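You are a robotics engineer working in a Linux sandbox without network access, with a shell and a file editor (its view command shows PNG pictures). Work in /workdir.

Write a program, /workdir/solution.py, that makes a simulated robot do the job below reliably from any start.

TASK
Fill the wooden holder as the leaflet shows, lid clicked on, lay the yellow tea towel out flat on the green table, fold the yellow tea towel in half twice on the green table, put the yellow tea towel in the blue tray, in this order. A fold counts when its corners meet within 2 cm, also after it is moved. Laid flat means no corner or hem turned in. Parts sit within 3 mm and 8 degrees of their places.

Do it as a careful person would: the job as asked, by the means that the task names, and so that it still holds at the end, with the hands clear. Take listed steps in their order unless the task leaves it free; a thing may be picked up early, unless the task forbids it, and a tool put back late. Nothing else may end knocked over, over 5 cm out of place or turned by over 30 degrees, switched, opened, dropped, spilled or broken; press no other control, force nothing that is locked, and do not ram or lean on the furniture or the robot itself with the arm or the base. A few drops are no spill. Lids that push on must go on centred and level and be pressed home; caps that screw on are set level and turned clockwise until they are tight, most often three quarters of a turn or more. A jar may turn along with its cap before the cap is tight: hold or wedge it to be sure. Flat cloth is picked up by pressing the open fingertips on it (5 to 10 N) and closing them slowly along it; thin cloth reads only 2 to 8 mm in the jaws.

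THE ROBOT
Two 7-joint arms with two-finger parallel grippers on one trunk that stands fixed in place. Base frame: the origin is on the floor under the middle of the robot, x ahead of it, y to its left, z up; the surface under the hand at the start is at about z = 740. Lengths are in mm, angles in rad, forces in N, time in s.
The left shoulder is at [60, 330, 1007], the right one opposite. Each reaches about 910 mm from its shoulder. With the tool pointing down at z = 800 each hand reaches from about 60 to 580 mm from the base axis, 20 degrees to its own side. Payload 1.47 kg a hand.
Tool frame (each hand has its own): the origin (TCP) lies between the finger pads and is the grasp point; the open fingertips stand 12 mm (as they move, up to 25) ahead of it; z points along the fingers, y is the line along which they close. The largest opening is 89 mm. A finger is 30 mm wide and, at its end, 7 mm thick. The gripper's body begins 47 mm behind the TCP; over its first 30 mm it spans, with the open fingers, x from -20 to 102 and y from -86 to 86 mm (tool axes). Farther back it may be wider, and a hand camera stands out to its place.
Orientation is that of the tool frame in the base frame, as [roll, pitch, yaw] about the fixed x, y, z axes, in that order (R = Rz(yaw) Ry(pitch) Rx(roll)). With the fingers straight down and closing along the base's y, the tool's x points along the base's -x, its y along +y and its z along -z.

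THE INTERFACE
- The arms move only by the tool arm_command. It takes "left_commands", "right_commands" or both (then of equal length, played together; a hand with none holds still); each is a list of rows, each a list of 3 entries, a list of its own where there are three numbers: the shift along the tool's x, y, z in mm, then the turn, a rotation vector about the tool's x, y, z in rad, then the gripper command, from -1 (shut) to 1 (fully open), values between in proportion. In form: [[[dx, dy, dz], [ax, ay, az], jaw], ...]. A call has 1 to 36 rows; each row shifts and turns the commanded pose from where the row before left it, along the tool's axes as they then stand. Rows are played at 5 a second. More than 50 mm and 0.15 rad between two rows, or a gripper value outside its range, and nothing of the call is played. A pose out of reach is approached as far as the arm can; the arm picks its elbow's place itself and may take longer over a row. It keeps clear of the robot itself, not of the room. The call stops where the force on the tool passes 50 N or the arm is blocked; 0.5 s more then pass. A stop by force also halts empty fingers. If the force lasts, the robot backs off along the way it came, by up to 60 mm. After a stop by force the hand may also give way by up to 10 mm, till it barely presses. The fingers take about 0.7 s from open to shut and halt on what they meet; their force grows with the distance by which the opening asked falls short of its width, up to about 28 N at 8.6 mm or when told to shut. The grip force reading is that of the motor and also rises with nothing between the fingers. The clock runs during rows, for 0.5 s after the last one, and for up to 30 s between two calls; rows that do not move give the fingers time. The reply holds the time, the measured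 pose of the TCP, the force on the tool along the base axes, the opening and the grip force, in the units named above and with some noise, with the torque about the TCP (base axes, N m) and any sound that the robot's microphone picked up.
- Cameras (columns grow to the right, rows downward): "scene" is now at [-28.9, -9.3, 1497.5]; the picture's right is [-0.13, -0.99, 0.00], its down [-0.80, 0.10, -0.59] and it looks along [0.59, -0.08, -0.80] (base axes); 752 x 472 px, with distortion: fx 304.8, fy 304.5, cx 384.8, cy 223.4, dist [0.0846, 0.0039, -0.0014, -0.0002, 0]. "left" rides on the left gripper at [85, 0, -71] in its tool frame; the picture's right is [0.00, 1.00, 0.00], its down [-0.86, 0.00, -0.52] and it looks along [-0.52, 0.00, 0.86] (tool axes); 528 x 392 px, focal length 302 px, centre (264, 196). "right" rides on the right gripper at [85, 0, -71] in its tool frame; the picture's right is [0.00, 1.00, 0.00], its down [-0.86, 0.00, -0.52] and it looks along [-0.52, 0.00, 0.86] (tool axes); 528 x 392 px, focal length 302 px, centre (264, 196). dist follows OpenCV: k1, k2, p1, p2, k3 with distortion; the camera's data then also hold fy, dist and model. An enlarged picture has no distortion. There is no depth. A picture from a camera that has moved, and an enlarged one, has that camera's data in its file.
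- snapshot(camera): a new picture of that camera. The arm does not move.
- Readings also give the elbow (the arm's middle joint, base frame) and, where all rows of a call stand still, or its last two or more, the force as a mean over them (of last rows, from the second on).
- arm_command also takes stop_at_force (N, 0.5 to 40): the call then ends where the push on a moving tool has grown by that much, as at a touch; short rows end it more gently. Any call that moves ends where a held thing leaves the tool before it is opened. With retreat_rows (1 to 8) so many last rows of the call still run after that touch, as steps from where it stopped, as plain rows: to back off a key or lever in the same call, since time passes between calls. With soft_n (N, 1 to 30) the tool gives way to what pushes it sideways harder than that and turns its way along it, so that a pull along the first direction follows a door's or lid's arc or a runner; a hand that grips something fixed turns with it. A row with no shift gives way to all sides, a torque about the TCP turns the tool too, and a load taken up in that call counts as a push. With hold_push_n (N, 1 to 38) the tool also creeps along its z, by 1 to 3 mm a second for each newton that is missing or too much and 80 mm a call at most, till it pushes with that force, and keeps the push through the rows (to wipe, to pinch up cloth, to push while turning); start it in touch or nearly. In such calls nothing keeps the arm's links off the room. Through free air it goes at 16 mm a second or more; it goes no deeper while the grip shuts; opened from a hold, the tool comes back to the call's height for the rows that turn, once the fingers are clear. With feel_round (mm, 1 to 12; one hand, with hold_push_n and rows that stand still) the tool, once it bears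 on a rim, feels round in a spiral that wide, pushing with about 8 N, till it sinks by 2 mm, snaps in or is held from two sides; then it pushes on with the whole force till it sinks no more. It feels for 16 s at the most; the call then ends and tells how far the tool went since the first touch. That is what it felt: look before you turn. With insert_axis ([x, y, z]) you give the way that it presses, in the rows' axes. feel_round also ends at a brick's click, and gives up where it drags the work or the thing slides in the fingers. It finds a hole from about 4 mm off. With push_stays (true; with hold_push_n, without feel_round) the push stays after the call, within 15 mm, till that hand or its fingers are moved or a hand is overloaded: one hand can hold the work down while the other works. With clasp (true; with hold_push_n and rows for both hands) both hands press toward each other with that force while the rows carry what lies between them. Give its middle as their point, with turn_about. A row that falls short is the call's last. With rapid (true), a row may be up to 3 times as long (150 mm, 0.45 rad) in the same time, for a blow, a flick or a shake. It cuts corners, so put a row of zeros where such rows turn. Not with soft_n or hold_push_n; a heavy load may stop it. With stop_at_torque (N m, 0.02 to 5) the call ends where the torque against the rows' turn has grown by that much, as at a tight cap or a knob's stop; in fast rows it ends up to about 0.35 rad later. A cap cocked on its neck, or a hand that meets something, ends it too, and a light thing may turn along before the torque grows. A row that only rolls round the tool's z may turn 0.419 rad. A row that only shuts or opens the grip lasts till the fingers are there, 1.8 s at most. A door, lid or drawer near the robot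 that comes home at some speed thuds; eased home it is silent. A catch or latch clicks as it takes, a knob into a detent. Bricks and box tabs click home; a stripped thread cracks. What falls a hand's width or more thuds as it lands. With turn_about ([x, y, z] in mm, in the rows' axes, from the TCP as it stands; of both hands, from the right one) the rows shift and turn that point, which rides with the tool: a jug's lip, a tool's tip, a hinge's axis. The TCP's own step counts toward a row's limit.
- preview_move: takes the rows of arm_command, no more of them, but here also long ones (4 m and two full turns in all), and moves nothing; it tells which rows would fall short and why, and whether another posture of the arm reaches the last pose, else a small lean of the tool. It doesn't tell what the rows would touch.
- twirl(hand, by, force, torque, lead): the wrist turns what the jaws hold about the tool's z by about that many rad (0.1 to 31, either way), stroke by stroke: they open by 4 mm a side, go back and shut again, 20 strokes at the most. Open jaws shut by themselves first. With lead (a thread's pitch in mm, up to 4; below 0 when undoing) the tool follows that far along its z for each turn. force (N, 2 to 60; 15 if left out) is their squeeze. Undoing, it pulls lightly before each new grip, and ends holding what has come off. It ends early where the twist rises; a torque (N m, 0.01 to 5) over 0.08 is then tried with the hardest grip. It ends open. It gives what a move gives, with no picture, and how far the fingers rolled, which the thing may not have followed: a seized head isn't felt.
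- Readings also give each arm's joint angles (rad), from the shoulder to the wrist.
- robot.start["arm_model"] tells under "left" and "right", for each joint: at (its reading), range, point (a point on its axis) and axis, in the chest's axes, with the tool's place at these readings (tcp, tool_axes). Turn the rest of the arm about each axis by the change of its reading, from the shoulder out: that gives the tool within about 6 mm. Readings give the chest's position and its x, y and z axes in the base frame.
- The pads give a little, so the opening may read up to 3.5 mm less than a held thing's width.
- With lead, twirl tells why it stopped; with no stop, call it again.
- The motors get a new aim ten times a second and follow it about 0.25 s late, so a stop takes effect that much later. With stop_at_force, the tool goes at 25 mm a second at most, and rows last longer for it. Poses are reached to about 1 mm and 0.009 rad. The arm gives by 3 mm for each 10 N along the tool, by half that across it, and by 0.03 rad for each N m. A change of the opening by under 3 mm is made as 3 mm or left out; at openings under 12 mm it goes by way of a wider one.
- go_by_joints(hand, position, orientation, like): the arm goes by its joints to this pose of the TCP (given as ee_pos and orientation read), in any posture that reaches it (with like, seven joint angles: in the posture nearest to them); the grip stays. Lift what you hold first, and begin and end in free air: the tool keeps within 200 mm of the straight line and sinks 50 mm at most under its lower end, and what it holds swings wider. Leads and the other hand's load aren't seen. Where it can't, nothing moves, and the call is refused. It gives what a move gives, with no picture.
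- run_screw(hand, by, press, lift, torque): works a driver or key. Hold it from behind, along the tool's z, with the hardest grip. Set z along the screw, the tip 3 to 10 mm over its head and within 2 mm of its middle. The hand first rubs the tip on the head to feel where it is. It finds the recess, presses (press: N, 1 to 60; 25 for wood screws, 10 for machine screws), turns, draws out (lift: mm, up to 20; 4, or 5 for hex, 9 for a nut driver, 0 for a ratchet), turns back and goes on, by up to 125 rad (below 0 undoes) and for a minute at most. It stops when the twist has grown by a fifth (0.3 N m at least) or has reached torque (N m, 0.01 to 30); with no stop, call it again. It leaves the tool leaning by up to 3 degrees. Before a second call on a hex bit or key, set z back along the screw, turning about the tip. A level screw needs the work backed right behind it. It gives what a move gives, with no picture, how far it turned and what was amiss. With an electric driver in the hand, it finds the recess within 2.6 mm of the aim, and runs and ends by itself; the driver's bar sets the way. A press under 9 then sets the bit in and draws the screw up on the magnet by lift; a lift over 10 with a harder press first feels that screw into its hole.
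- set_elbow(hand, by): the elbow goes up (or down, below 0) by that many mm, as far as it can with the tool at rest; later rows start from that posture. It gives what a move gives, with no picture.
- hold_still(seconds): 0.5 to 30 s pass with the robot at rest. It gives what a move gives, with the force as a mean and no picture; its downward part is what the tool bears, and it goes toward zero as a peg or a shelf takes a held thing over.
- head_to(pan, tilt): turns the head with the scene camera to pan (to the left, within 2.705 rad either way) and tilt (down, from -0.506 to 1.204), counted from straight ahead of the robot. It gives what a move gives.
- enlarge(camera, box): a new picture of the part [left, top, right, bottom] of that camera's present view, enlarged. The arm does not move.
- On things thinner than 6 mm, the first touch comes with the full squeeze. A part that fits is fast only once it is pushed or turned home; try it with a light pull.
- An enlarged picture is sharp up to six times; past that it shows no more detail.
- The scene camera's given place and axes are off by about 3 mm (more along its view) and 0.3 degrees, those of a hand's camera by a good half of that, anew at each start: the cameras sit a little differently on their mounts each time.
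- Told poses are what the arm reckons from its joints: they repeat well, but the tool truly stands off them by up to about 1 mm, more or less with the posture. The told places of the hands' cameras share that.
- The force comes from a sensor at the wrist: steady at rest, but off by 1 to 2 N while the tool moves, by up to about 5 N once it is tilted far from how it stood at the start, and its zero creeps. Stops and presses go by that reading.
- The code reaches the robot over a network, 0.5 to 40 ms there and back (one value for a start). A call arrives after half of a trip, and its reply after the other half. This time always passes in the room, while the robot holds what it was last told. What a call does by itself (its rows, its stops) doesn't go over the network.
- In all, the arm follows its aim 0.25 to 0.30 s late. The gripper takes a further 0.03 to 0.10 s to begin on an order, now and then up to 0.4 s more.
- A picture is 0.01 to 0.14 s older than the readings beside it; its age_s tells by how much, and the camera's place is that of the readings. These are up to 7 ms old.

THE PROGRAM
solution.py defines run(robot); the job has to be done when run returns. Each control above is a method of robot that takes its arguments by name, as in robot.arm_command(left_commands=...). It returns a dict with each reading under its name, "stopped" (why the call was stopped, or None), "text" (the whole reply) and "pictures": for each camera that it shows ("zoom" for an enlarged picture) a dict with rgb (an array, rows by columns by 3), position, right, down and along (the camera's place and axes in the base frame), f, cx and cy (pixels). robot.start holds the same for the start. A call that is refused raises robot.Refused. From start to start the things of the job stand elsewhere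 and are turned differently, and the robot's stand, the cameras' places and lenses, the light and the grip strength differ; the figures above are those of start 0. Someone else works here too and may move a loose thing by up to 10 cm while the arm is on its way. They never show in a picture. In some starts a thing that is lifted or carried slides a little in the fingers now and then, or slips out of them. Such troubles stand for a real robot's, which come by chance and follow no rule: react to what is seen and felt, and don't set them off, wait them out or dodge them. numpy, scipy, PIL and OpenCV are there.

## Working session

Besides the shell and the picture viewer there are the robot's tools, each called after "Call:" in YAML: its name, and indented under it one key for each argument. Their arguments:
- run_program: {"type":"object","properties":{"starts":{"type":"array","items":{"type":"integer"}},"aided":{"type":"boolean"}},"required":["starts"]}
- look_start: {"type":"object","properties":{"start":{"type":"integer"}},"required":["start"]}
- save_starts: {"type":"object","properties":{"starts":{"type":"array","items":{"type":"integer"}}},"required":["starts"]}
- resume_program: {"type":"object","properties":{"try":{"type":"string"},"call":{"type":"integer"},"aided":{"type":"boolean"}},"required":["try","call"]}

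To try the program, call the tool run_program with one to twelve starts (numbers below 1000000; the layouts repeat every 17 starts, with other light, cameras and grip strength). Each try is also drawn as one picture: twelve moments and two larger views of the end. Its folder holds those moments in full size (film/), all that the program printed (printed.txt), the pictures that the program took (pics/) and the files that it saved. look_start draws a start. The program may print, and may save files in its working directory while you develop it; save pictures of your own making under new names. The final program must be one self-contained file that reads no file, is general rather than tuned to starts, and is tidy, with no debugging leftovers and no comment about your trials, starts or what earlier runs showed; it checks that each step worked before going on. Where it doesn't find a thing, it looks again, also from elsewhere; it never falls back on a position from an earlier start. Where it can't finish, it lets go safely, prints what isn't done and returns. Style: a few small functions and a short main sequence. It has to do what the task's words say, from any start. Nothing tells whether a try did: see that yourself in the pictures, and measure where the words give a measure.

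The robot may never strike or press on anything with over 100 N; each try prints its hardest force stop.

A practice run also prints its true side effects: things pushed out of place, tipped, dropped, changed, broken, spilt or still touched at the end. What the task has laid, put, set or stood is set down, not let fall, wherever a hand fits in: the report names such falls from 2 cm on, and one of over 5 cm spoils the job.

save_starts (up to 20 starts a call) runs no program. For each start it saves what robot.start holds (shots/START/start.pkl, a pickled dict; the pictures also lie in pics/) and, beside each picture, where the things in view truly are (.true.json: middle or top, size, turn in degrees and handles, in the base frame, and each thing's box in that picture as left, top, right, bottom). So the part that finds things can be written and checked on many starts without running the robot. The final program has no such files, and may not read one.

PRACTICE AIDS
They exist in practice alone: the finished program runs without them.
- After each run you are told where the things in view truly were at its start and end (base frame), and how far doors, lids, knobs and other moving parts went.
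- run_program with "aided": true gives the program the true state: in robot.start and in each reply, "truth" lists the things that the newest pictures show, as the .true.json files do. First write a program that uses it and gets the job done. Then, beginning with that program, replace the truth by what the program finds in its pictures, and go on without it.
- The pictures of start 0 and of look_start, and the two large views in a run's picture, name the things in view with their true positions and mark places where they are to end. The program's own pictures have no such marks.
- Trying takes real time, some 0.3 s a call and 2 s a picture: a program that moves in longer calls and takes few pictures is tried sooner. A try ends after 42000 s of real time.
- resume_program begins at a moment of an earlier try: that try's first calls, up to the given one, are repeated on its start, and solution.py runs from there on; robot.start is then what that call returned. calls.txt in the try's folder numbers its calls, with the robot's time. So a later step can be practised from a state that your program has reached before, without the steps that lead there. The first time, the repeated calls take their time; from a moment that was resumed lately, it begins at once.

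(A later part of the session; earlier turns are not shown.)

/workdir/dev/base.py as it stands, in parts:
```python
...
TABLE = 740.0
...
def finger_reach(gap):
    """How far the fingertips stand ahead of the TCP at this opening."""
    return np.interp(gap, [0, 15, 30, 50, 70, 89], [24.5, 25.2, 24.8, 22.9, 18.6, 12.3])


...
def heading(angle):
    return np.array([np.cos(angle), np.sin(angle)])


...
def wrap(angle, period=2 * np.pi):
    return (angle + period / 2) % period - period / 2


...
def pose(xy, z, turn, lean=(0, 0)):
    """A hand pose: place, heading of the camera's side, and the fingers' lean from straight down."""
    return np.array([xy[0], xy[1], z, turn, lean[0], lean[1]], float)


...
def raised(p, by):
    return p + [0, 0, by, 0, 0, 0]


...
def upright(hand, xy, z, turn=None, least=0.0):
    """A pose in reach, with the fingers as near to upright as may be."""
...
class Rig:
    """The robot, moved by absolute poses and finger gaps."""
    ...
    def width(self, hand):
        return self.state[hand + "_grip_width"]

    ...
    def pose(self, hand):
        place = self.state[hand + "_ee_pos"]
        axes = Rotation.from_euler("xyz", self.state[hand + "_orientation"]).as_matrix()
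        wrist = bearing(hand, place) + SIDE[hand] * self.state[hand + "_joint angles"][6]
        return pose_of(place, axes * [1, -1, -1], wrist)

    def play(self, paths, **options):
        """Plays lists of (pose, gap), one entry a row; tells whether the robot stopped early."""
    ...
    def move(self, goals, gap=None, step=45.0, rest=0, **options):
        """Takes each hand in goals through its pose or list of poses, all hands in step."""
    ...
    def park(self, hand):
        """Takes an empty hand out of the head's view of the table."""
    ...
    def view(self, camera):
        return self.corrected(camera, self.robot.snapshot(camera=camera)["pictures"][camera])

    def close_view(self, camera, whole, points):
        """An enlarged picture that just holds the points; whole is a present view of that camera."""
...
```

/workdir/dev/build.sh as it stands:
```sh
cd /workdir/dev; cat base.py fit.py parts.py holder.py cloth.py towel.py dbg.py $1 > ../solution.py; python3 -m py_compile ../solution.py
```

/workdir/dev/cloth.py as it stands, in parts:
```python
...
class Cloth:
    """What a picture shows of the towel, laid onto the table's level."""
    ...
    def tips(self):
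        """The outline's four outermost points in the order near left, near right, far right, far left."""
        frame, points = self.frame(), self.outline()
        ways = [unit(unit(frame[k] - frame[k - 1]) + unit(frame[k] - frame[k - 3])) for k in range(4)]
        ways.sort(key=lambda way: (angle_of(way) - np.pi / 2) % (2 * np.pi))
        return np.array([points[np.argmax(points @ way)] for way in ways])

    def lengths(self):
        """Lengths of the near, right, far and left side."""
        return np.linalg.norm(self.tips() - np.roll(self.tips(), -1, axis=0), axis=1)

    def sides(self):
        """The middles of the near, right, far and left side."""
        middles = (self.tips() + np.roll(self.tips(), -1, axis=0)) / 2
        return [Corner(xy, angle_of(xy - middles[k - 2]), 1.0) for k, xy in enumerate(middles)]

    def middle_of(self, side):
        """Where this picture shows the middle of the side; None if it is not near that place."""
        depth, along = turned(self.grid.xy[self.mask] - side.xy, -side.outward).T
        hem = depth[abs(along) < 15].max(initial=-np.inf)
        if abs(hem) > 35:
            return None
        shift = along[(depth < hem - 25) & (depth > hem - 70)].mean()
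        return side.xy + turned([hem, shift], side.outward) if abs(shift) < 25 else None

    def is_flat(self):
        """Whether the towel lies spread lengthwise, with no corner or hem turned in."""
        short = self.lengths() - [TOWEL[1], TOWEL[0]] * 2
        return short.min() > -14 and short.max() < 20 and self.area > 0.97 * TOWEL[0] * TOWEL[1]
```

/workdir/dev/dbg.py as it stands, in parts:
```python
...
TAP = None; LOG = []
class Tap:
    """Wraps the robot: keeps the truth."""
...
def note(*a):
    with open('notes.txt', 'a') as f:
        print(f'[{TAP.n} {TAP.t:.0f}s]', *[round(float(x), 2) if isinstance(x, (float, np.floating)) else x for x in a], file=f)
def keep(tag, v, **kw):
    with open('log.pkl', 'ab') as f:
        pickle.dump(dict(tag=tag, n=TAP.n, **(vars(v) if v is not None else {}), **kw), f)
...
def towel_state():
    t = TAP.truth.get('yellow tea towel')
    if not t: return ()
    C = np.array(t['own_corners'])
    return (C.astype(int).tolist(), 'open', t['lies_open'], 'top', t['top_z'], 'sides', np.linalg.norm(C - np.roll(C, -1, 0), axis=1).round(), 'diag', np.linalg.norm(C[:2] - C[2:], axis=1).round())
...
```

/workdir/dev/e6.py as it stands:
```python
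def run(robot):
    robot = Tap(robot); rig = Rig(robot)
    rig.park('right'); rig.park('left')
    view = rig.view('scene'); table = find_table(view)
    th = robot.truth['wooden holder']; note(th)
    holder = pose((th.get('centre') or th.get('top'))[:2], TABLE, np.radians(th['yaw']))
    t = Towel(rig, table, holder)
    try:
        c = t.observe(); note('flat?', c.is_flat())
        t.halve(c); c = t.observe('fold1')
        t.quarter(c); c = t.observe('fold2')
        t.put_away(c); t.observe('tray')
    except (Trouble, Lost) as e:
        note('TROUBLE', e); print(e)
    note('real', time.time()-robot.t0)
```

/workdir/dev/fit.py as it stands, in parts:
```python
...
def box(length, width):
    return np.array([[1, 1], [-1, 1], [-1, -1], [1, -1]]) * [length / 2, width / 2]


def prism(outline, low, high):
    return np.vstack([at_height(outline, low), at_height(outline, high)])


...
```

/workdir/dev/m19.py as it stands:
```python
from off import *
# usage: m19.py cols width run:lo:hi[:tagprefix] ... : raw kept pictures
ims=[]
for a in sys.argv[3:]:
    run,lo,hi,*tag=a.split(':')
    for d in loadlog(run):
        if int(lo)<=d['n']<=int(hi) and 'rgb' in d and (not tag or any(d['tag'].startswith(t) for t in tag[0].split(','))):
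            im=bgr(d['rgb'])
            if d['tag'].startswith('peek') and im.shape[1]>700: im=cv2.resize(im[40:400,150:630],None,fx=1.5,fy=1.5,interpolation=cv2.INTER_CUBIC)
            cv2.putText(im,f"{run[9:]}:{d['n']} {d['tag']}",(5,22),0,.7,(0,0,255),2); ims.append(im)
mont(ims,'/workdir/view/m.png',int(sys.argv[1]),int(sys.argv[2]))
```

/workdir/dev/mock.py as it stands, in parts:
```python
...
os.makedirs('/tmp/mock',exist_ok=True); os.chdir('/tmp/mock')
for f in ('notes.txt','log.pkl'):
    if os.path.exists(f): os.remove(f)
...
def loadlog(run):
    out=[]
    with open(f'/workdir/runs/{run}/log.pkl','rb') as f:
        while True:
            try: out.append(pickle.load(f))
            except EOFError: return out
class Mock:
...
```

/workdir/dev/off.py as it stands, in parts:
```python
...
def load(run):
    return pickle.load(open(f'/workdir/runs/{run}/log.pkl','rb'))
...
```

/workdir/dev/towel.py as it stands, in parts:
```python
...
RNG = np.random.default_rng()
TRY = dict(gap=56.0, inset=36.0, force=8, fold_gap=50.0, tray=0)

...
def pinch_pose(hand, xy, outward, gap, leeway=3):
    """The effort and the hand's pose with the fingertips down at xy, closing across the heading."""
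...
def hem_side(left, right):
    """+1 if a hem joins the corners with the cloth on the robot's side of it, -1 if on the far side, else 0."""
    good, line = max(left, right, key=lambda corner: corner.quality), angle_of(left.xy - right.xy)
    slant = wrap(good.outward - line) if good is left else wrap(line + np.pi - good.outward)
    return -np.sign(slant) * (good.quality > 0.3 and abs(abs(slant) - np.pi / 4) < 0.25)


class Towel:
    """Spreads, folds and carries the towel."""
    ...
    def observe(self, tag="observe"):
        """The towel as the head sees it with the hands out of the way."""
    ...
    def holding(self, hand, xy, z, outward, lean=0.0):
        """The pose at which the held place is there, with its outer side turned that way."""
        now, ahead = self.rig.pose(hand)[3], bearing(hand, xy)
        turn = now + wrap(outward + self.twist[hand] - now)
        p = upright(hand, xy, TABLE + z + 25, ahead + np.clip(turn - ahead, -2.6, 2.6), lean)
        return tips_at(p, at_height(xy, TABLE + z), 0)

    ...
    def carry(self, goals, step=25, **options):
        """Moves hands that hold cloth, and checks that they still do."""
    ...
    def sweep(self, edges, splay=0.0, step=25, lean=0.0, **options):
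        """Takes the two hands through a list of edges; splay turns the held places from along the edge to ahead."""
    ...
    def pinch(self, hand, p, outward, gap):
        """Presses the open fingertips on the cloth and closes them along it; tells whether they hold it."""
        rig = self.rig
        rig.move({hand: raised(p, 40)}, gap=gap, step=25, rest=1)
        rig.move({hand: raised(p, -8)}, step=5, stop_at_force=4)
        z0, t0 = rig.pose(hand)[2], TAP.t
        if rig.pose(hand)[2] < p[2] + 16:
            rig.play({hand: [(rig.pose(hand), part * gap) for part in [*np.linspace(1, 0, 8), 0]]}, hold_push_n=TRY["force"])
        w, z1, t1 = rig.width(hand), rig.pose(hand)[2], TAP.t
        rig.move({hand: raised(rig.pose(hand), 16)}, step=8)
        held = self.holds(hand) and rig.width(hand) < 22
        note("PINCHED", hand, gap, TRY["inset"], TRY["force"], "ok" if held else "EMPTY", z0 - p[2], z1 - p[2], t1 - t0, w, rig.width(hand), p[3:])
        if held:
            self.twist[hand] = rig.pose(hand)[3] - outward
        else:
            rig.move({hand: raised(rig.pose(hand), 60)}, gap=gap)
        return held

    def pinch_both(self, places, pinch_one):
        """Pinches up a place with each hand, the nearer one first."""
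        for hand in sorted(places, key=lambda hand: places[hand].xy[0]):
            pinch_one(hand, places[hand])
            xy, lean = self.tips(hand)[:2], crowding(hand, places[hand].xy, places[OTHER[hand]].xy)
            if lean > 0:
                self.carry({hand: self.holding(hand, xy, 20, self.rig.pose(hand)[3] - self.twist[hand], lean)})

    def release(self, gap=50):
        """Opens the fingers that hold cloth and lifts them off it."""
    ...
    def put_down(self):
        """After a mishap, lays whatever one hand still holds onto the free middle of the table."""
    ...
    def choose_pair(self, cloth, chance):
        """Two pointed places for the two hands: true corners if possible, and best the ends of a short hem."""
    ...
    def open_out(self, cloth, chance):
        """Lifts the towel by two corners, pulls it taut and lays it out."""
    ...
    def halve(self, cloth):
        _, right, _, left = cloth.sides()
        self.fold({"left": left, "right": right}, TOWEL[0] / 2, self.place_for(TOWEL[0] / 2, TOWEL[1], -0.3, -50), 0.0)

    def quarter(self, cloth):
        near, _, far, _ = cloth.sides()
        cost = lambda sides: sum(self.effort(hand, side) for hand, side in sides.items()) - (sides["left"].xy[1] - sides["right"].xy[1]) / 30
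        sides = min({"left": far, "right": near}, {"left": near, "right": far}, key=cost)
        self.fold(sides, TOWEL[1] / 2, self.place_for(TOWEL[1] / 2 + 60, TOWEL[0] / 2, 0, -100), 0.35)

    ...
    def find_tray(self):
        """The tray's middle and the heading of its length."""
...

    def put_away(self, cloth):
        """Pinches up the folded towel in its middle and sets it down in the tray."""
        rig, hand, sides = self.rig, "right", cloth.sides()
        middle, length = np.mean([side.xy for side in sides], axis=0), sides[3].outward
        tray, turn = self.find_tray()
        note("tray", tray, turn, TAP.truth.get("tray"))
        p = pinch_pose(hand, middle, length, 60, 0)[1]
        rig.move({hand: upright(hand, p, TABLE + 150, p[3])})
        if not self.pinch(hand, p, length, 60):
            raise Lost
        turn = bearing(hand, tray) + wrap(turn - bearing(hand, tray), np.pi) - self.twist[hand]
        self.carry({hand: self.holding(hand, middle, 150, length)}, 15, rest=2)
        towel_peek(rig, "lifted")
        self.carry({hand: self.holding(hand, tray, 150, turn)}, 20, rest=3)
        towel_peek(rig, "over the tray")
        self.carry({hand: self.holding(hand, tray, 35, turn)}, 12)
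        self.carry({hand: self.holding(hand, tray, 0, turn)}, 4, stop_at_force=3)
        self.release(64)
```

```bash
cd /workdir/dev; python3 -c "
import json;d=json.load(open('/workdir/shots/0/pics/000_scene.true.json')); d=d.get('things',d); print([t for t in d if 'holder' in t['name']])"
cat > /tmp/t1.py <<'EOF'
exec(open('/workdir/dev/mock.py').read())
L=loadlog('010_start9')
H=[d for d in L if d['tag']=='compare'][-1]['holder']
m=Tap(Mock([d for d in L if d['tag']=='peek laid'][-1:])); rig=Rig(m)
table=(np.array([425.,-690]),np.array([1105.,490])); t=Towel(rig,table,H); t.observe(); print(t.find_tray())
for n in (271,297,324):
    m._r.pics=[d for d in L if d['n']==n]
    c=Cloth(rig.view('scene'),*table); pair=t.choose_pair(c,0); print(n,{h:k.xy for h,k in pair.items()},c.is_flat(),c.lengths(),c.area, hem_side(pair['left'],pair['right']))
t.open_out(c,0); t.pinch_both(pair,t.pinch_corner); t.sweep([[400,0,300,1.57,300]],0); t.put_down()
t.halve(c); t.find_tray=lambda:(np.array([600,-450.]),0.1); t.put_away(c)
c.tips=lambda o=c.tips(): (o-[450,-170])*[.5,1]+[450,-100]
Cloth.middle_of=lambda s,side: side.xy
t.quarter(c)
print(open('notes.txt').read()[-2500:])
EOF
python3 /tmp/t1.py 2>&1 | cut -c1-200
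```

```text
[{'name': 'wooden holder', 'centre': [677.0, 350.0, 769.0], 'size': [240.0, 100.0, 58.0], 'yaw': 92.0, 'tilt': 0, 'foot_top_z': [740.0, 798.0], 'box': [201, 185, 286, 219]}]
(array([ 608.65, -462.52]), np.float64(-0.01960526348741802))
271 {'left': array([722.9 ,  72.33]), 'right': array([ 750.32, -206.91])} False [245.43 143.04 199.36 208.  ] 43079.6875 -0.0
297 {'left': array([449.56,  53.83]), 'right': array([718.55, -68.51])} False [482.07 139.14 308.83 293.33] 82300.0 1.0
324 {'left': array([461.05, -13.59]), 'right': array([ 469.61, -331.25])} True [314.33 443.86 307.59 441.63] 140306.25 -1.0
[4 0s] OBSERVE area 139 [313. 464. 228. 462.] [0.35, 0.24, 0.09, 0.04, 0.04]
[8 0s] place [ 652.5 -195. ] 0.0 -1.81
[10 0s] pinch left [461.05 -13.59] 0.71 [-0.05 -0.  ] 0.74
[14 0s] PINCHED left 56.0 36.0 8 ok -8.0 -8.0 0.0 2.5 2.5 [-0.79  0.    0.  ]
[16 0s] pinch right [ 469.61 -331.25] 0.57 [-0.09  0.01] 0.58
[20 0s] PINCHED right 56.0 36.0 8 ok -8.0 -8.0 0.0 2.5 2.5 [0.84 0.   0.  ]
[24 0s]   stretched 534.0 -1.0
[27 0s]   laid 534.0
[27 0s]    release at [array([485.,  68.,  32.]), array([ 485., -458.,   32.])]
[31 0s] pinch left [461.05 -13.59] 0.71 [-0.05 -0.  ] 0.74
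[35 0s] PINCHED left 56.0 36.0 8 ok -8.0 -8.0 0.0 2.5 2.5 [-0.79  0.    0.  ]
[37 0s] pinch right [ 469.61 -331.25] 0.57 [-0.09  0.01] 0.58
[41 0s] PINCHED right 56.0 36.0 8 ok -8.0 -8.0 0.0 2.5 2.5 [0.84 0.   0.  ]
[42 0s] place [ 652.5 -195. ] 0.0 -1.81
[44 0s] place [ 652.5 -195. ] 0.0 -1.81
[46 0s]    release at [array([ 485., -195.,   30.]), array([ 485., -195.,   30.])]
[48 0s] place [ 561.25 -145.  ] 0.0 25.0
[50 0s] side left [683.72 -18.16] [-2.61  4.13]
[54 0s] PINCHED left 50.0 36.0 8 ok -8.0 -8.0 0.0 2.5 2.5 [-1.54  0.01 -0.15]
[56 0s] side right [ 694.09 -328.94] [-3.34 -0.34]
[60 0s] PINCHED right 50.0 36.0 8 ok -8.0 -8.0 0.0 2.5 2.5 [1.6 0.  0. ]
[62 0s]   draped 261.38
[65 0s]   folded 261.38
[65 0s]    release at [array([647.5 , -14.31,  16.  ]), array([ 647.5 , -275.69,   16.  ])]
[67 0s] tray [ 600. -450.] 0.1 None
[72 0s] PINCHED right 60 36.0 8 ok -8.0 -8.0 0.0 2.5 2.5 [-1.54  0.    0.  ]
[74 0s]   lifted
[76 0s]   over the tray
[78 0s]    release at [array([ 600.  , -450.  ,   31.11])]
[80 0s] place [ 556.25 -100.  ] 0.0 25.0
[82 0s] side left [ 458.77 -102.24] [0. 0.]
[86 0s] PINCHED left 50.0 36.0 8 ok -8.0 -8.0 0.0 2.5 2.5 [-0.01  0.    0.  ]
[89 0s] side right [ 680.13 -104.87] [0. 0.]
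[93 0s] PINCHED right 50.0 36.0 8 ok -8.0 -8.0 0.0 2.5 2.5 [-0.01  0.    0.  ]
[95 0s]   draped 169.92
[98 0s]   folded 169.92
[98 0s]    release at [array([607.5 , -15.04,  16.  ]), array([ 607.5 , -184.96,   16.  ])]
```

Call:
resume_program:
  try: "010_start9"
  call: 324
  aided: true

```text
start 9: the program ran to its end; ended at 589 s after 74 calls; force stops 0; side effects: none; picture: runs/011_start9/film.png
truly, at the start (base frame, mm): wooden holder middle [761.0, 284.0, 769.0], turned -91.0 degrees; large pastry ring middle [627.0, 208.0, 748.0], turned -57.0 degrees; medium pastry ring middle [519.0, 405.0, 748.0], turned 91.0 degrees; small pastry ring middle [566.0, 86.0, 748.0], turned 103.0 degrees; tiny pastry ring middle [548.0, 252.0, 748.0], turned 161.0 degrees; round cake stamp middle [507.0, 479.0, 765.0], turned -123.0 degrees; square cake stamp middle [448.0, 356.0, 765.0], turned 57.0 degrees; triangular cake stamp middle [667.0, 336.0, 765.0], turned -136.0 degrees; oblong cake stamp middle [586.0, 393.0, 765.0], turned 99.0 degrees; dye pot middle [662.0, 474.0, 755.0], turned -25.0 degrees; dye pot lid middle [487.0, 265.0, 746.0], turned -109.0 degrees; yellow tea towel middle [717.0, -80.0, 760.0], its own corners [[635.0, -123.0, 741.0], [722.0, -200.0, 752.0], [864.0, -25.0, 741.0], [720.0, 72.0, 741.0]], 28% lying open; green table top [765.0, -50.0, 740.0], turned -90.0 degrees; tray top [605.0, -466.0, 744.0], turned -91.0 degrees
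truly, at the end (base frame, mm): wooden holder middle [760.0, 285.0, 769.0], turned -91.0 degrees; large pastry ring middle [761.0, 362.0, 766.0], turned -42.0 degrees; medium pastry ring middle [761.0, 363.0, 776.0], turned 84.0 degrees; small pastry ring middle [761.0, 362.0, 786.0], turned 131.0 degrees; tiny pastry ring middle [761.0, 363.0, 796.0], turned 172.0 degrees; round cake stamp middle [736.0, 303.0, 775.0], turned -142.0 degrees; square cake stamp middle [785.0, 302.0, 775.0], turned 89.0 degrees; triangular cake stamp middle [737.0, 251.0, 775.0], turned -91.0 degrees; oblong cake stamp middle [785.0, 250.0, 775.0], turned 90.0 degrees; dye pot middle [759.0, 198.0, 765.0], turned -35.0 degrees; dye pot lid middle [759.0, 198.0, 781.0], turned -103.0 degrees; yellow tea towel middle [575.0, -358.0, 758.0], its own corners [[723.0, -344.0, 763.0], [667.0, -428.0, 750.0], [480.0, -206.0, 744.0], [571.0, -179.0, 741.0]], 31% lying open; green table top [765.0, -50.0, 740.0], turned -90.0 degrees; blue tray middle [605.0, -466.0, 752.0], turned -91.0 degrees
```

```bash
ls -d /workdir/runs/011*
```

```text
/workdir/runs/011_start9
```

```bash
cd /workdir; cat runs/011_start9/notes.txt | cut -c1-260; cd dev; python3 m19.py 4 400 011_start9:0:999
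```

```text
[3 447s] {'name': 'wooden holder', 'centre': [760.0, 285.0, 769.0], 'size': [240.0, 100.0, 58.0], 'yaw': -91.0, 'tilt': 0, 'foot_top_z': [740.0, 798.0]}
[5 447s] OBSERVE area 138 [311. 441. 306. 439.] [0.69, 0.54, 0.43, 0.13] [[459, -13, 741], [464, -325, 747], [905, -326, 744], [901, -20, 741]] open 0.95 top 752.0 sides [312. 441. 306. 442.] diag [545. 533.]
[5 447s] flat? True
[5 447s] place [553.86 -50.  ] 0.0 25.0
[7 452s] side left [677.33 -14.07] [ 6.52 -0.58] [[459, -13, 741], [464, -325, 747], [905, -326, 744], [901, -20, 741]] open 0.95 top 752.0 sides [312. 441. 306. 442.] diag [545. 533.]
[11 462s] PINCHED left 50.0 36.0 8 ok 1.58 2.48 3.9 2.2 2.2 [-1.54  0.01 -0.2 ]
[13 466s] side right [ 687.6  -322.54] [-3.05 -7.84] [[480, 0, 741], [462, -312, 747], [910, -321, 745], [892, -10, 741]] open 0.94 top 766.0 sides [313. 448. 312. 412.] diag [537. 525.]
[17 481s] PINCHED right 50.0 36.0 8 ok 2.4 3.9 8.4 7.8 2.2 [1.6 0.  0. ]
[19 485s]   draped 259.28 [[684, -11, 780], [670, -316, 781], [685, -328, 778], [685, -14, 783]] open 0.07 top 1006.0 sides [305.  19. 314.   4.] diag [317. 302.]
[22 495s]   folded 259.28 [[441, 116, 742], [440, -195, 748], [441, -203, 741], [443, 115, 741]] open 0.48 top 773.0 sides [311.  11. 318.   2.] diag [319. 310.]
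[22 495s]    release at [array([640.54,  78.73,  15.9 ]), array([ 640.94, -177.58,   16.8 ])]
[30 505s] FOLD1 area 73 [316. 229. 310. 228.] [0.81, 0.76, 0.72, 0.72] [[441, 116, 742], [440, -195, 748], [441, -203, 741], [443, 115, 741]] open 0.5 top 753.0 sides [311.  11. 318.   2.] diag [319. 310.]
[30 505s] place [ 548.86 -100.  ] 0.0 25.0
[32 510s] side left [441.21 -39.97] [-5.32 -2.35] [[441, 116, 742], [440, -195, 748], [441, -203, 741], [443, 115, 741]] open 0.5 top 753.0 sides [311.  11. 318.   2.] diag [319. 310.]
[36 520s] PINCHED left 50.0 36.0 8 ok 2.8 4.4 3.3 2.2 2.2 [-0.01  0.    0.  ]
[39 525s] side right [669.34 -42.84] [-18.25  -3.78] [[421, 91, 741], [424, -166, 748], [429, -187, 741], [429, 96, 741]] open 0.46 top 785.0 sides [257.  23. 283.   9.] diag [278. 262.]
[43 536s] PINCHED right 50.0 36.0 8 ok 2.5 4.8 4.2 3.7 3.7 [-0.01  0.    0.  ]
[45 540s]   draped 164.18 [[467, -65, 783], [453, -84, 800], [546, -84, 741], [553, 39, 749]] open 0.14 top 945.0 sides [ 29. 110. 123. 139.] diag [ 91. 167.]
[48 548s]   folded 164.18 [[473, 7, 741], [462, -13, 747], [400, -214, 742], [389, -121, 719]] open 0.29 top 784.0 sides [ 24. 210.  96. 155.] diag [233. 133.]
[48 548s]    release at [array([600.04, -17.97,  16.48]), array([ 600.29, -182.08,   15.8 ])]
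[56 558s] FOLD2 area 46 [225. 221. 205. 148.] [0.66, 0.22, 0.14, 0.06, 0.04] [[473, 10, 741], [462, -10, 747], [391, -209, 742], [389, -116, 712]] open 0.31 top 774.0 sides [ 24. 211.  98. 154.] diag [234. 133.]
[57 558s] tray [ 601.86 -460.86] -0.01 {'name': 'tray', 'top': [605.0, -466.0, 744.0], 'size': [229.0, 299.0], 'yaw': -91.0}
[62 571s] PINCHED right 60 36.0 8 ok 4.05 7.45 3.3 11.5 11.1 [1.47 0.   0.  ]
[64 574s]   lifted [[475, 10, 741], [514, -52, 811], [392, -188, 742], [398, -91, 739]] open 0.23 top 910.0 sides [101. 195.  97. 127.] diag [215. 142.]
[66 579s]   over the tray [[721, -335, 760], [656, -410, 827], [484, -205, 750], [571, -179, 741]] open 0.3 top 905.0 sides [120. 278.  91. 217.] diag [270. 261.]
[68 584s]    release at [array([ 602.25, -461.36,   10.7 ])]
[74 589s] TRAY area 47 [286. 181. 245. 164.] [0.57, 0.14, 0.14, 0.12, 0.1] [[723, -344, 763], [667, -428, 750], [480, -206, 744], [571, -179, 741]] open 0.31 top 797.0 sides [102. 290.  95. 225.] diag [280. 267.]
[74 589s] real 379.93
```

View /workdir/view/m.png

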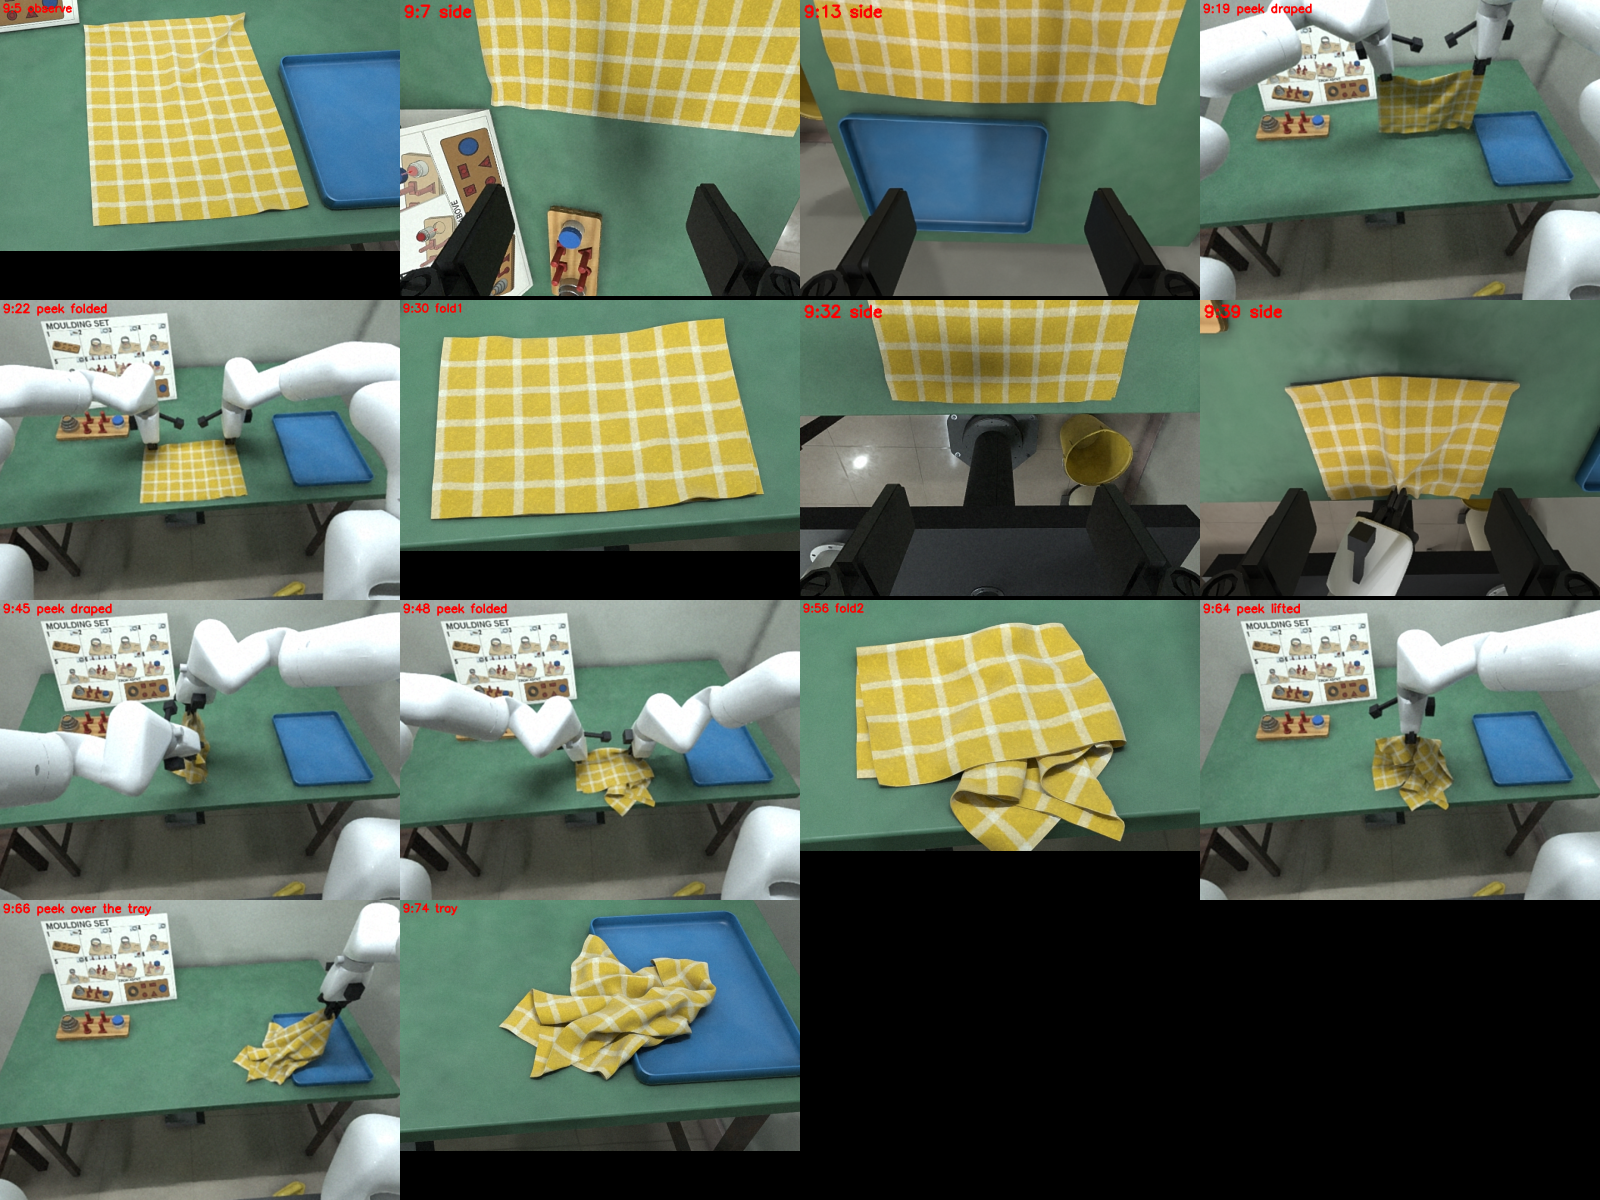

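```bash
cd /workdir/dev; cat > e7.py <<'EOF'
def gaps(rig):
    v = rig.view('scene'); C = np.array(TAP.truth['yellow tea towel']['own_corners'])
    return v, f'upper {C[0]-C[1]} mid {(C[0,1]+C[1,1])/2} lower {C[3]-C[2]} mid {(C[2,1]+C[3,1])/2} top {TAP.truth["yellow tea towel"]["top_z"]}'
def run(robot):
    robot = Tap(robot); rig = Rig(robot); hand = 'right'
    rig.park('right'); rig.park('left')
    v, s = gaps(rig); note('before', s)
    for gap, force, n in [(80, 8, 10), (80, 16, 10), (66, 4, 10), (66, 8, 20), (66, 25, 10), (50, 16, 8), (80, 3, 10), (50, 3, 8)]:
        C = np.array(TAP.truth['yellow tea towel']['own_corners'])
        xy = C[:, :2].mean(0) + [30, 0]
        p = pinch_pose(hand, xy, np.pi, gap, 0)[1]
        rig.move({hand: raised(p, 50)}, gap=gap, rest=2)
        rig.move({hand: raised(p, -8)}, step=5, stop_at_force=3)
        here = rig.pose(hand); t0 = TAP.t
        path = [(raised(here, finger_reach(g) - finger_reach(gap)), g) for g in [*np.linspace(gap, 0, n), 0]]
        rig.play({hand: path}, hold_push_n=force)
        low = rig.pose(hand); w = rig.width(hand); v, s = gaps(rig)
        note('TRIAL', gap, force, n, 'touch', here[2] - p[2], 'end', low[2] - TABLE - 24.5, 't', TAP.t - t0, 'w', w, rig.force(hand), s)
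        rig.move({hand: raised(low, 60)}, step=10, rest=1)
        v, s = gaps(rig); note('    lifted w', rig.width(hand), s)
        keep('lifted', rig.close_view('scene', v, prism(box(260, 340) + xy + [80, 0], TABLE, TABLE + 60)))
        rig.move({hand: raised(low, 6)}, step=10)
        rig.move({hand: raised(low, -6)}, step=3, stop_at_force=3)
        here = rig.pose(hand)
        rig.play({hand: [(raised(here, finger_reach(g) - finger_reach(0)), g) for g in [*np.linspace(0, gap + 4, n), gap + 4]]}, hold_push_n=force)
        rig.move({hand: raised(rig.pose(hand), 100)}, step=25)
        v, s = gaps(rig); note('    after', s)
        keep('after', rig.close_view('scene', v, prism(box(260, 340) + xy + [80, 0], TABLE, TABLE + 60)))
    note('real', time.time()-robot.t0)
EOF
sh build.sh e7.py; tail -3 ../runs/011_start9/calls.txt; grep -n "^35[3-6] " ../runs/011_start9/calls.txt
```

```text
396 589.1 s go_by_joints
397 589.1 s snapshot
398 589.3 s enlarge
353:353 505.4 s snapshot
354:354 505.6 s enlarge
355:355 510.1 s arm_command
356:356 510.1 s snapshot
```

Call:
resume_program:
  try: "011_start9"
  call: 354
  aided: true

```text
start 9: the program ran to its end; ended at 689 s after 107 calls; force stops 1, the hardest at 62 N; side effects: none; picture: runs/012_start9/film.png
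truly, at the start (base frame, mm): wooden holder middle [761.0, 284.0, 769.0], turned -91.0 degrees; large pastry ring middle [627.0, 208.0, 748.0], turned -57.0 degrees; medium pastry ring middle [519.0, 405.0, 748.0], turned 91.0 degrees; small pastry ring middle [566.0, 86.0, 748.0], turned 103.0 degrees; tiny pastry ring middle [548.0, 252.0, 748.0], turned 161.0 degrees; round cake stamp middle [507.0, 479.0, 765.0], turned -123.0 degrees; square cake stamp middle [448.0, 356.0, 765.0], turned 57.0 degrees; triangular cake stamp middle [667.0, 336.0, 765.0], turned -136.0 degrees; oblong cake stamp middle [586.0, 393.0, 765.0], turned 99.0 degrees; dye pot middle [662.0, 474.0, 755.0], turned -25.0 degrees; dye pot lid middle [487.0, 265.0, 746.0], turned -109.0 degrees; yellow tea towel middle [717.0, -80.0, 760.0], its own corners [[635.0, -123.0, 741.0], [722.0, -200.0, 752.0], [864.0, -25.0, 741.0], [720.0, 72.0, 741.0]], 28% lying open; green table top [765.0, -50.0, 740.0], turned -90.0 degrees; tray top [605.0, -466.0, 744.0], turned -91.0 degrees
truly, at the end (base frame, mm): wooden holder middle [760.0, 285.0, 769.0], turned -91.0 degrees; large pastry ring middle [761.0, 362.0, 766.0], turned -42.0 degrees; medium pastry ring middle [761.0, 363.0, 776.0], turned 84.0 degrees; small pastry ring middle [761.0, 362.0, 786.0], turned 131.0 degrees; tiny pastry ring middle [761.0, 363.0, 796.0], turned 172.0 degrees; round cake stamp middle [736.0, 303.0, 775.0], turned -142.0 degrees; square cake stamp middle [785.0, 302.0, 775.0], turned 89.0 degrees; triangular cake stamp middle [737.0, 251.0, 775.0], turned -91.0 degrees; oblong cake stamp middle [785.0, 250.0, 775.0], turned 90.0 degrees; dye pot middle [759.0, 198.0, 765.0], turned -35.0 degrees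; dye pot lid middle [759.0, 198.0, 781.0], turned -103.0 degrees; yellow tea towel middle [497.0, -21.0, 748.0], its own corners [[375.0, 18.0, 735.0], [379.0, -93.0, 725.0], [387.0, -107.0, 718.0], [380.0, 17.0, 733.0]], 35% lying open; tray top [605.0, -466.0, 744.0], turned -91.0 degrees
```

```bash
cd /workdir; cat runs/012_start9/notes.txt | cut -c1-260; cd dev; python3 m19.py 4 400 012_start9:0:999
```

```text
[3 508s] before upper [  1. 311.  -6.] mid -39.5 lower [  2. 318.   0.] mid -44.0 top 753.0
[7 519s] TRIAL 80 8 10 touch 3.12 end 2.8 t 4.4 w 4.1 [0.8 1.  7. ] upper [-15. 217.  -5.] mid -44.5 lower [-14. 234.   0.] mid -52.0 top 773.0
[9 521s]     lifted w 4.1 upper [-21. 158.  -7.] mid -50.0 lower [-17. 180.  -4.] mid -60.0 top 829.0
[15 534s]     after upper [-24. 276.  -7.] mid -41.0 lower [-21. 291.   0.] mid -49.5 top 766.0
[20 556s] TRIAL 80 16 10 touch 3.92 end 3.2 t 17.5 w 11.8 [ 0.8 -1.1 16.2] upper [-18. 198.  -7.] mid -40.0 lower [-13. 215.  -1.] mid -49.5 top 778.0
[22 558s]     lifted w 11.5 upper [-16. 191.  -4.] mid -36.5 lower [-15. 222.  -1.] mid -53.0 top 821.0
[28 571s]     after upper [ -8. 214.  -8.] mid -20.0 lower [  4. 219.   0.] mid -26.5 top 783.0
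[33 579s] TRIAL 66 4 10 touch 3.74 end 3.4 t 4.2 w 7.8 [-0.7  0.   4.3] upper [ -9. 152.  -9.] mid -22.0 lower [  3. 162.  -1.] mid -26.0 top 799.0
[35 581s]     lifted w 7.0 upper [ -8.  91. -16.] mid -30.5 lower [  8. 103.  -4.] mid -32.5 top 857.0
[41 589s]     after upper [-20. 188. -14.] mid -35.0 lower [ -4. 202.  -5.] mid -38.0 top 793.0
[46 600s] TRIAL 66 8 20 touch 4.84 end 4.5 t 6.4 w 8.5 [-0.5  0.7  9.1] upper [-18. 149. -14.] mid -32.5 lower [ -1. 159.  -3.] mid -38.5 top 794.0
[48 602s]     lifted w 4.1 upper [ -9. 102. -24.] mid -31.0 lower [  1. 130.  -6.] mid -22.0 top 846.0
[54 610s]     after upper [-23. 185. -20.] mid -40.5 lower [ -6. 213.  -8.] mid -33.5 top 787.0
[59 623s] TRIAL 66 25 10 touch 3.64 end -42.0 t 9.0 w 91.8 [-1.6  0.3 24.7] upper [-28. 124. -19.] mid -40.0 lower [-11. 145.  -9.] mid -31.5 top 787.0
[61 625s]     lifted w 23.3 upper [-24. 141. -27.] mid -46.5 lower [ -9. 160. -18.] mid -38.0 top 790.0
[67 638s]     after upper [-21. 135. -14.] mid -26.5 lower [ -4. 154.  -7.] mid -21.0 top 793.0
[72 645s] TRIAL 50 16 8 touch 4.1 end 3.3 t 2.9 w 5.2 [ 0.8  0.8 16.1] upper [-32.  79. -26.] mid -21.5 lower [ -5. 106.  -7.] mid -19.0 top 799.0
[74 647s]     lifted w 4.1 upper [-13.  44. -17.] mid -38.0 lower [ -4.  59. -11.] mid -30.5 top 846.0
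[80 653s]     after upper [-15. 111. -20.] mid -38.5 lower [ -2. 118.  -8.] mid -33.0 top 800.0
[85 661s] TRIAL 80 3 10 touch 3.52 end 4.0 t 3.8 w 5.5 [0.9 0.6 2.9] upper [-21.  42. -18.] mid -40.0 lower [ -2.  55. -10.] mid -34.5 top 812.0
[87 663s]     lifted w 5.5 upper [-24.  22. -12.] mid -52.0 lower [  9.   0. -18.] mid -42.0 top 867.0
[93 671s]     after upper [-22. 123.   7.] mid -39.5 lower [  8. 116.   5.] mid -33.0 top 801.0
[98 679s] TRIAL 50 3 8 touch 9.7 end 10.3 t 3.7 w 5.9 [0.8 0.3 2.5] upper [  0.  54. -12.] mid -38.0 lower [13. 79.  6.] mid -30.5 top 781.0
[100 681s]     lifted w 5.9 upper [  0.  18. -12.] mid -43.0 lower [-1. 31. 11.] mid -32.5 top 835.0
[106 689s]     after upper [ -4. 111.  10.] mid -37.5 lower [ -7. 124.  15.] mid -45.0 top 780.0
[107 689s] real 877.01
```

View /workdir/view/m.png

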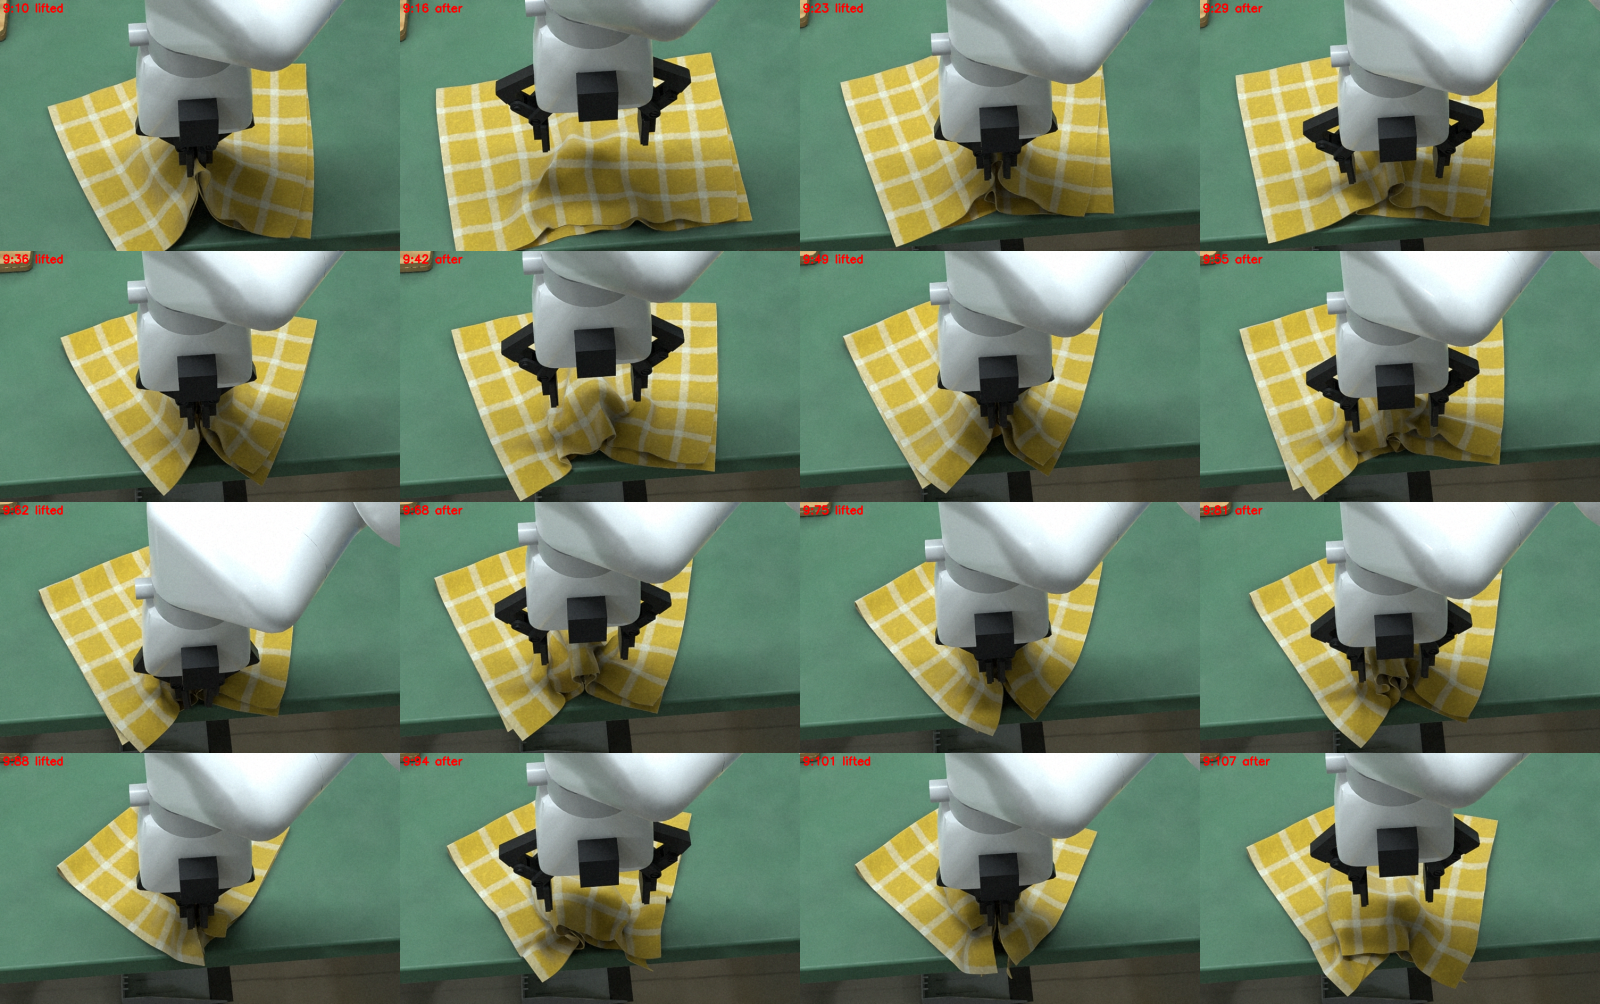

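```bash
cd /workdir/dev; python3 - <<'EOF'
s=open('towel.py').read()
s=s.replace('''            rig.play({hand: [(rig.pose(hand), part * gap) for part in [*np.linspace(1, 0, 8), 0]]}, hold_push_n=TRY["force"])''',
'''            closing = [*np.linspace(gap, 0, 10), 0]
            rig.play({hand: [(raised(rig.pose(hand), finger_reach(g) - finger_reach(gap)), g) for g in closing]}, hold_push_n=TRY["force"])''')
s=s.replace('force=8, fold_gap=50.0','force=7, fold_gap=50.0')
s=s.replace('''        near, _, far, _ = cloth.sides()
''','''        near, _, far, _ = cloth.sides()
        TRY["fold_gap"] = 78
''').replace('''        _, right, _, left = cloth.sides()
''','''        _, right, _, left = cloth.sides()
        TRY["fold_gap"] = 50
''')
s=s.replace("if abs(hem) > 35","if abs(hem) > 45")
i=s.index('    def put_away(')
s=s[:i]+'''    def put_away(self, cloth):
        """Pinches up the folded towel at its crease and lays it into the tray."""
        rig, hand, crease = self.rig, "right", cloth.sides()[2]
        tray, turn = self.find_tray()
        note("tray", tray, turn, TAP.truth.get("tray"))
        spot = crease.xy - TRY["scoop"] * heading(crease.outward)
        p = pinch_pose(hand, spot, crease.outward + np.pi / 2, 78, 0)[1]
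        rig.move({hand: upright(hand, p, TABLE + 150, p[3])})
        if not self.pinch(hand, p, crease.outward, 78):
            raise Lost
        towel_close(rig, "scooped", spot)
        outward = -np.pi / 2 + wrap(turn, np.pi)
        self.carry({hand: self.holding(hand, spot - 60 * heading(crease.outward), 190, crease.outward)}, 15, rest=2)
        towel_close(rig, "lifted", spot)

        def across(offset, z):
            return self.holding(hand, tray + offset * heading(outward), z, outward)

        self.carry({hand: across(-190, 190)}, 20, rest=3)
        towel_close(rig, "by the tray", tray - 190 * heading(outward))
        self.carry({hand: [across(-50, 100), across(20, 45), across(55, 22)]}, 15)
        towel_close(rig, "in the tray", tray)
        self.release(40)
'''
s=s.replace("tray=0)","scoop=25)")
open('towel.py','w').write(s)
s=open('dbg.py').read()
s+='''def towel_close(rig, tag, xy, *a):
    v = rig.view('scene')
    note('  ' + tag, *a, *towel_state())
    keep('close ' + tag, rig.close_view('scene', v, prism(box(340, 340) + xy[:2], TABLE, TABLE + 120)), truth=TAP.truth.get('yellow tea towel'))
'''
open('dbg.py','w').write(s)
s=open('e6.py').read()
s=s.replace("""        c = t.observe(); note('flat?', c.is_flat())
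        t.halve(c); c = t.observe('fold1')""","        c = t.observe('fold1')")
open('e6.py','w').write(s)
EOF
sh build.sh e6.py; python3 /tmp/t1.py 2>&1 | tail -5 | cut -c1-200
```

```text
  File "/tmp/t1.py", line 10, in <module>
    t.halve(c); t.find_tray=lambda:(np.array([600,-450.]),0.1); t.put_away(c)
                                                                ~~~~~~~~~~^^^
  File "<string>", line 1374, in put_away
TypeError: 'NoneType' object is not subscriptable
```

Call:
resume_program:
  try: "011_start9"
  call: 354
  aided: true

```text
start 9: the program ran to its end; ended at 593 s after 54 calls; force stops 0; side effects: none; picture: runs/013_start9/film.png
truly, at the start (base frame, mm): wooden holder middle [761.0, 284.0, 769.0], turned -91.0 degrees; large pastry ring middle [627.0, 208.0, 748.0], turned -57.0 degrees; medium pastry ring middle [519.0, 405.0, 748.0], turned 91.0 degrees; small pastry ring middle [566.0, 86.0, 748.0], turned 103.0 degrees; tiny pastry ring middle [548.0, 252.0, 748.0], turned 161.0 degrees; round cake stamp middle [507.0, 479.0, 765.0], turned -123.0 degrees; square cake stamp middle [448.0, 356.0, 765.0], turned 57.0 degrees; triangular cake stamp middle [667.0, 336.0, 765.0], turned -136.0 degrees; oblong cake stamp middle [586.0, 393.0, 765.0], turned 99.0 degrees; dye pot middle [662.0, 474.0, 755.0], turned -25.0 degrees; dye pot lid middle [487.0, 265.0, 746.0], turned -109.0 degrees; yellow tea towel middle [717.0, -80.0, 760.0], its own corners [[635.0, -123.0, 741.0], [722.0, -200.0, 752.0], [864.0, -25.0, 741.0], [720.0, 72.0, 741.0]], 28% lying open; green table top [765.0, -50.0, 740.0], turned -90.0 degrees; tray top [605.0, -466.0, 744.0], turned -91.0 degrees
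truly, at the end (base frame, mm): wooden holder middle [760.0, 285.0, 769.0], turned -91.0 degrees; large pastry ring middle [761.0, 362.0, 766.0], turned -42.0 degrees; medium pastry ring middle [761.0, 363.0, 776.0], turned 84.0 degrees; small pastry ring middle [761.0, 362.0, 786.0], turned 131.0 degrees; tiny pastry ring middle [761.0, 363.0, 796.0], turned 172.0 degrees; round cake stamp middle [736.0, 303.0, 775.0], turned -142.0 degrees; square cake stamp middle [785.0, 302.0, 775.0], turned 89.0 degrees; triangular cake stamp middle [737.0, 251.0, 775.0], turned -91.0 degrees; oblong cake stamp middle [785.0, 250.0, 775.0], turned 90.0 degrees; dye pot middle [759.0, 198.0, 765.0], turned -35.0 degrees; dye pot lid middle [759.0, 198.0, 781.0], turned -103.0 degrees; yellow tea towel middle [598.0, -467.0, 754.0], its own corners [[685.0, -390.0, 745.0], [681.0, -386.0, 758.0], [682.0, -369.0, 748.0], [678.0, -387.0, 748.0]], 23% lying open; green table top [765.0, -50.0, 740.0], turned -90.0 degrees; tray top [605.0, -466.0, 744.0], turned -91.0 degrees; blue tray middle [605.0, -466.0, 752.0], turned -91.0 degrees
```

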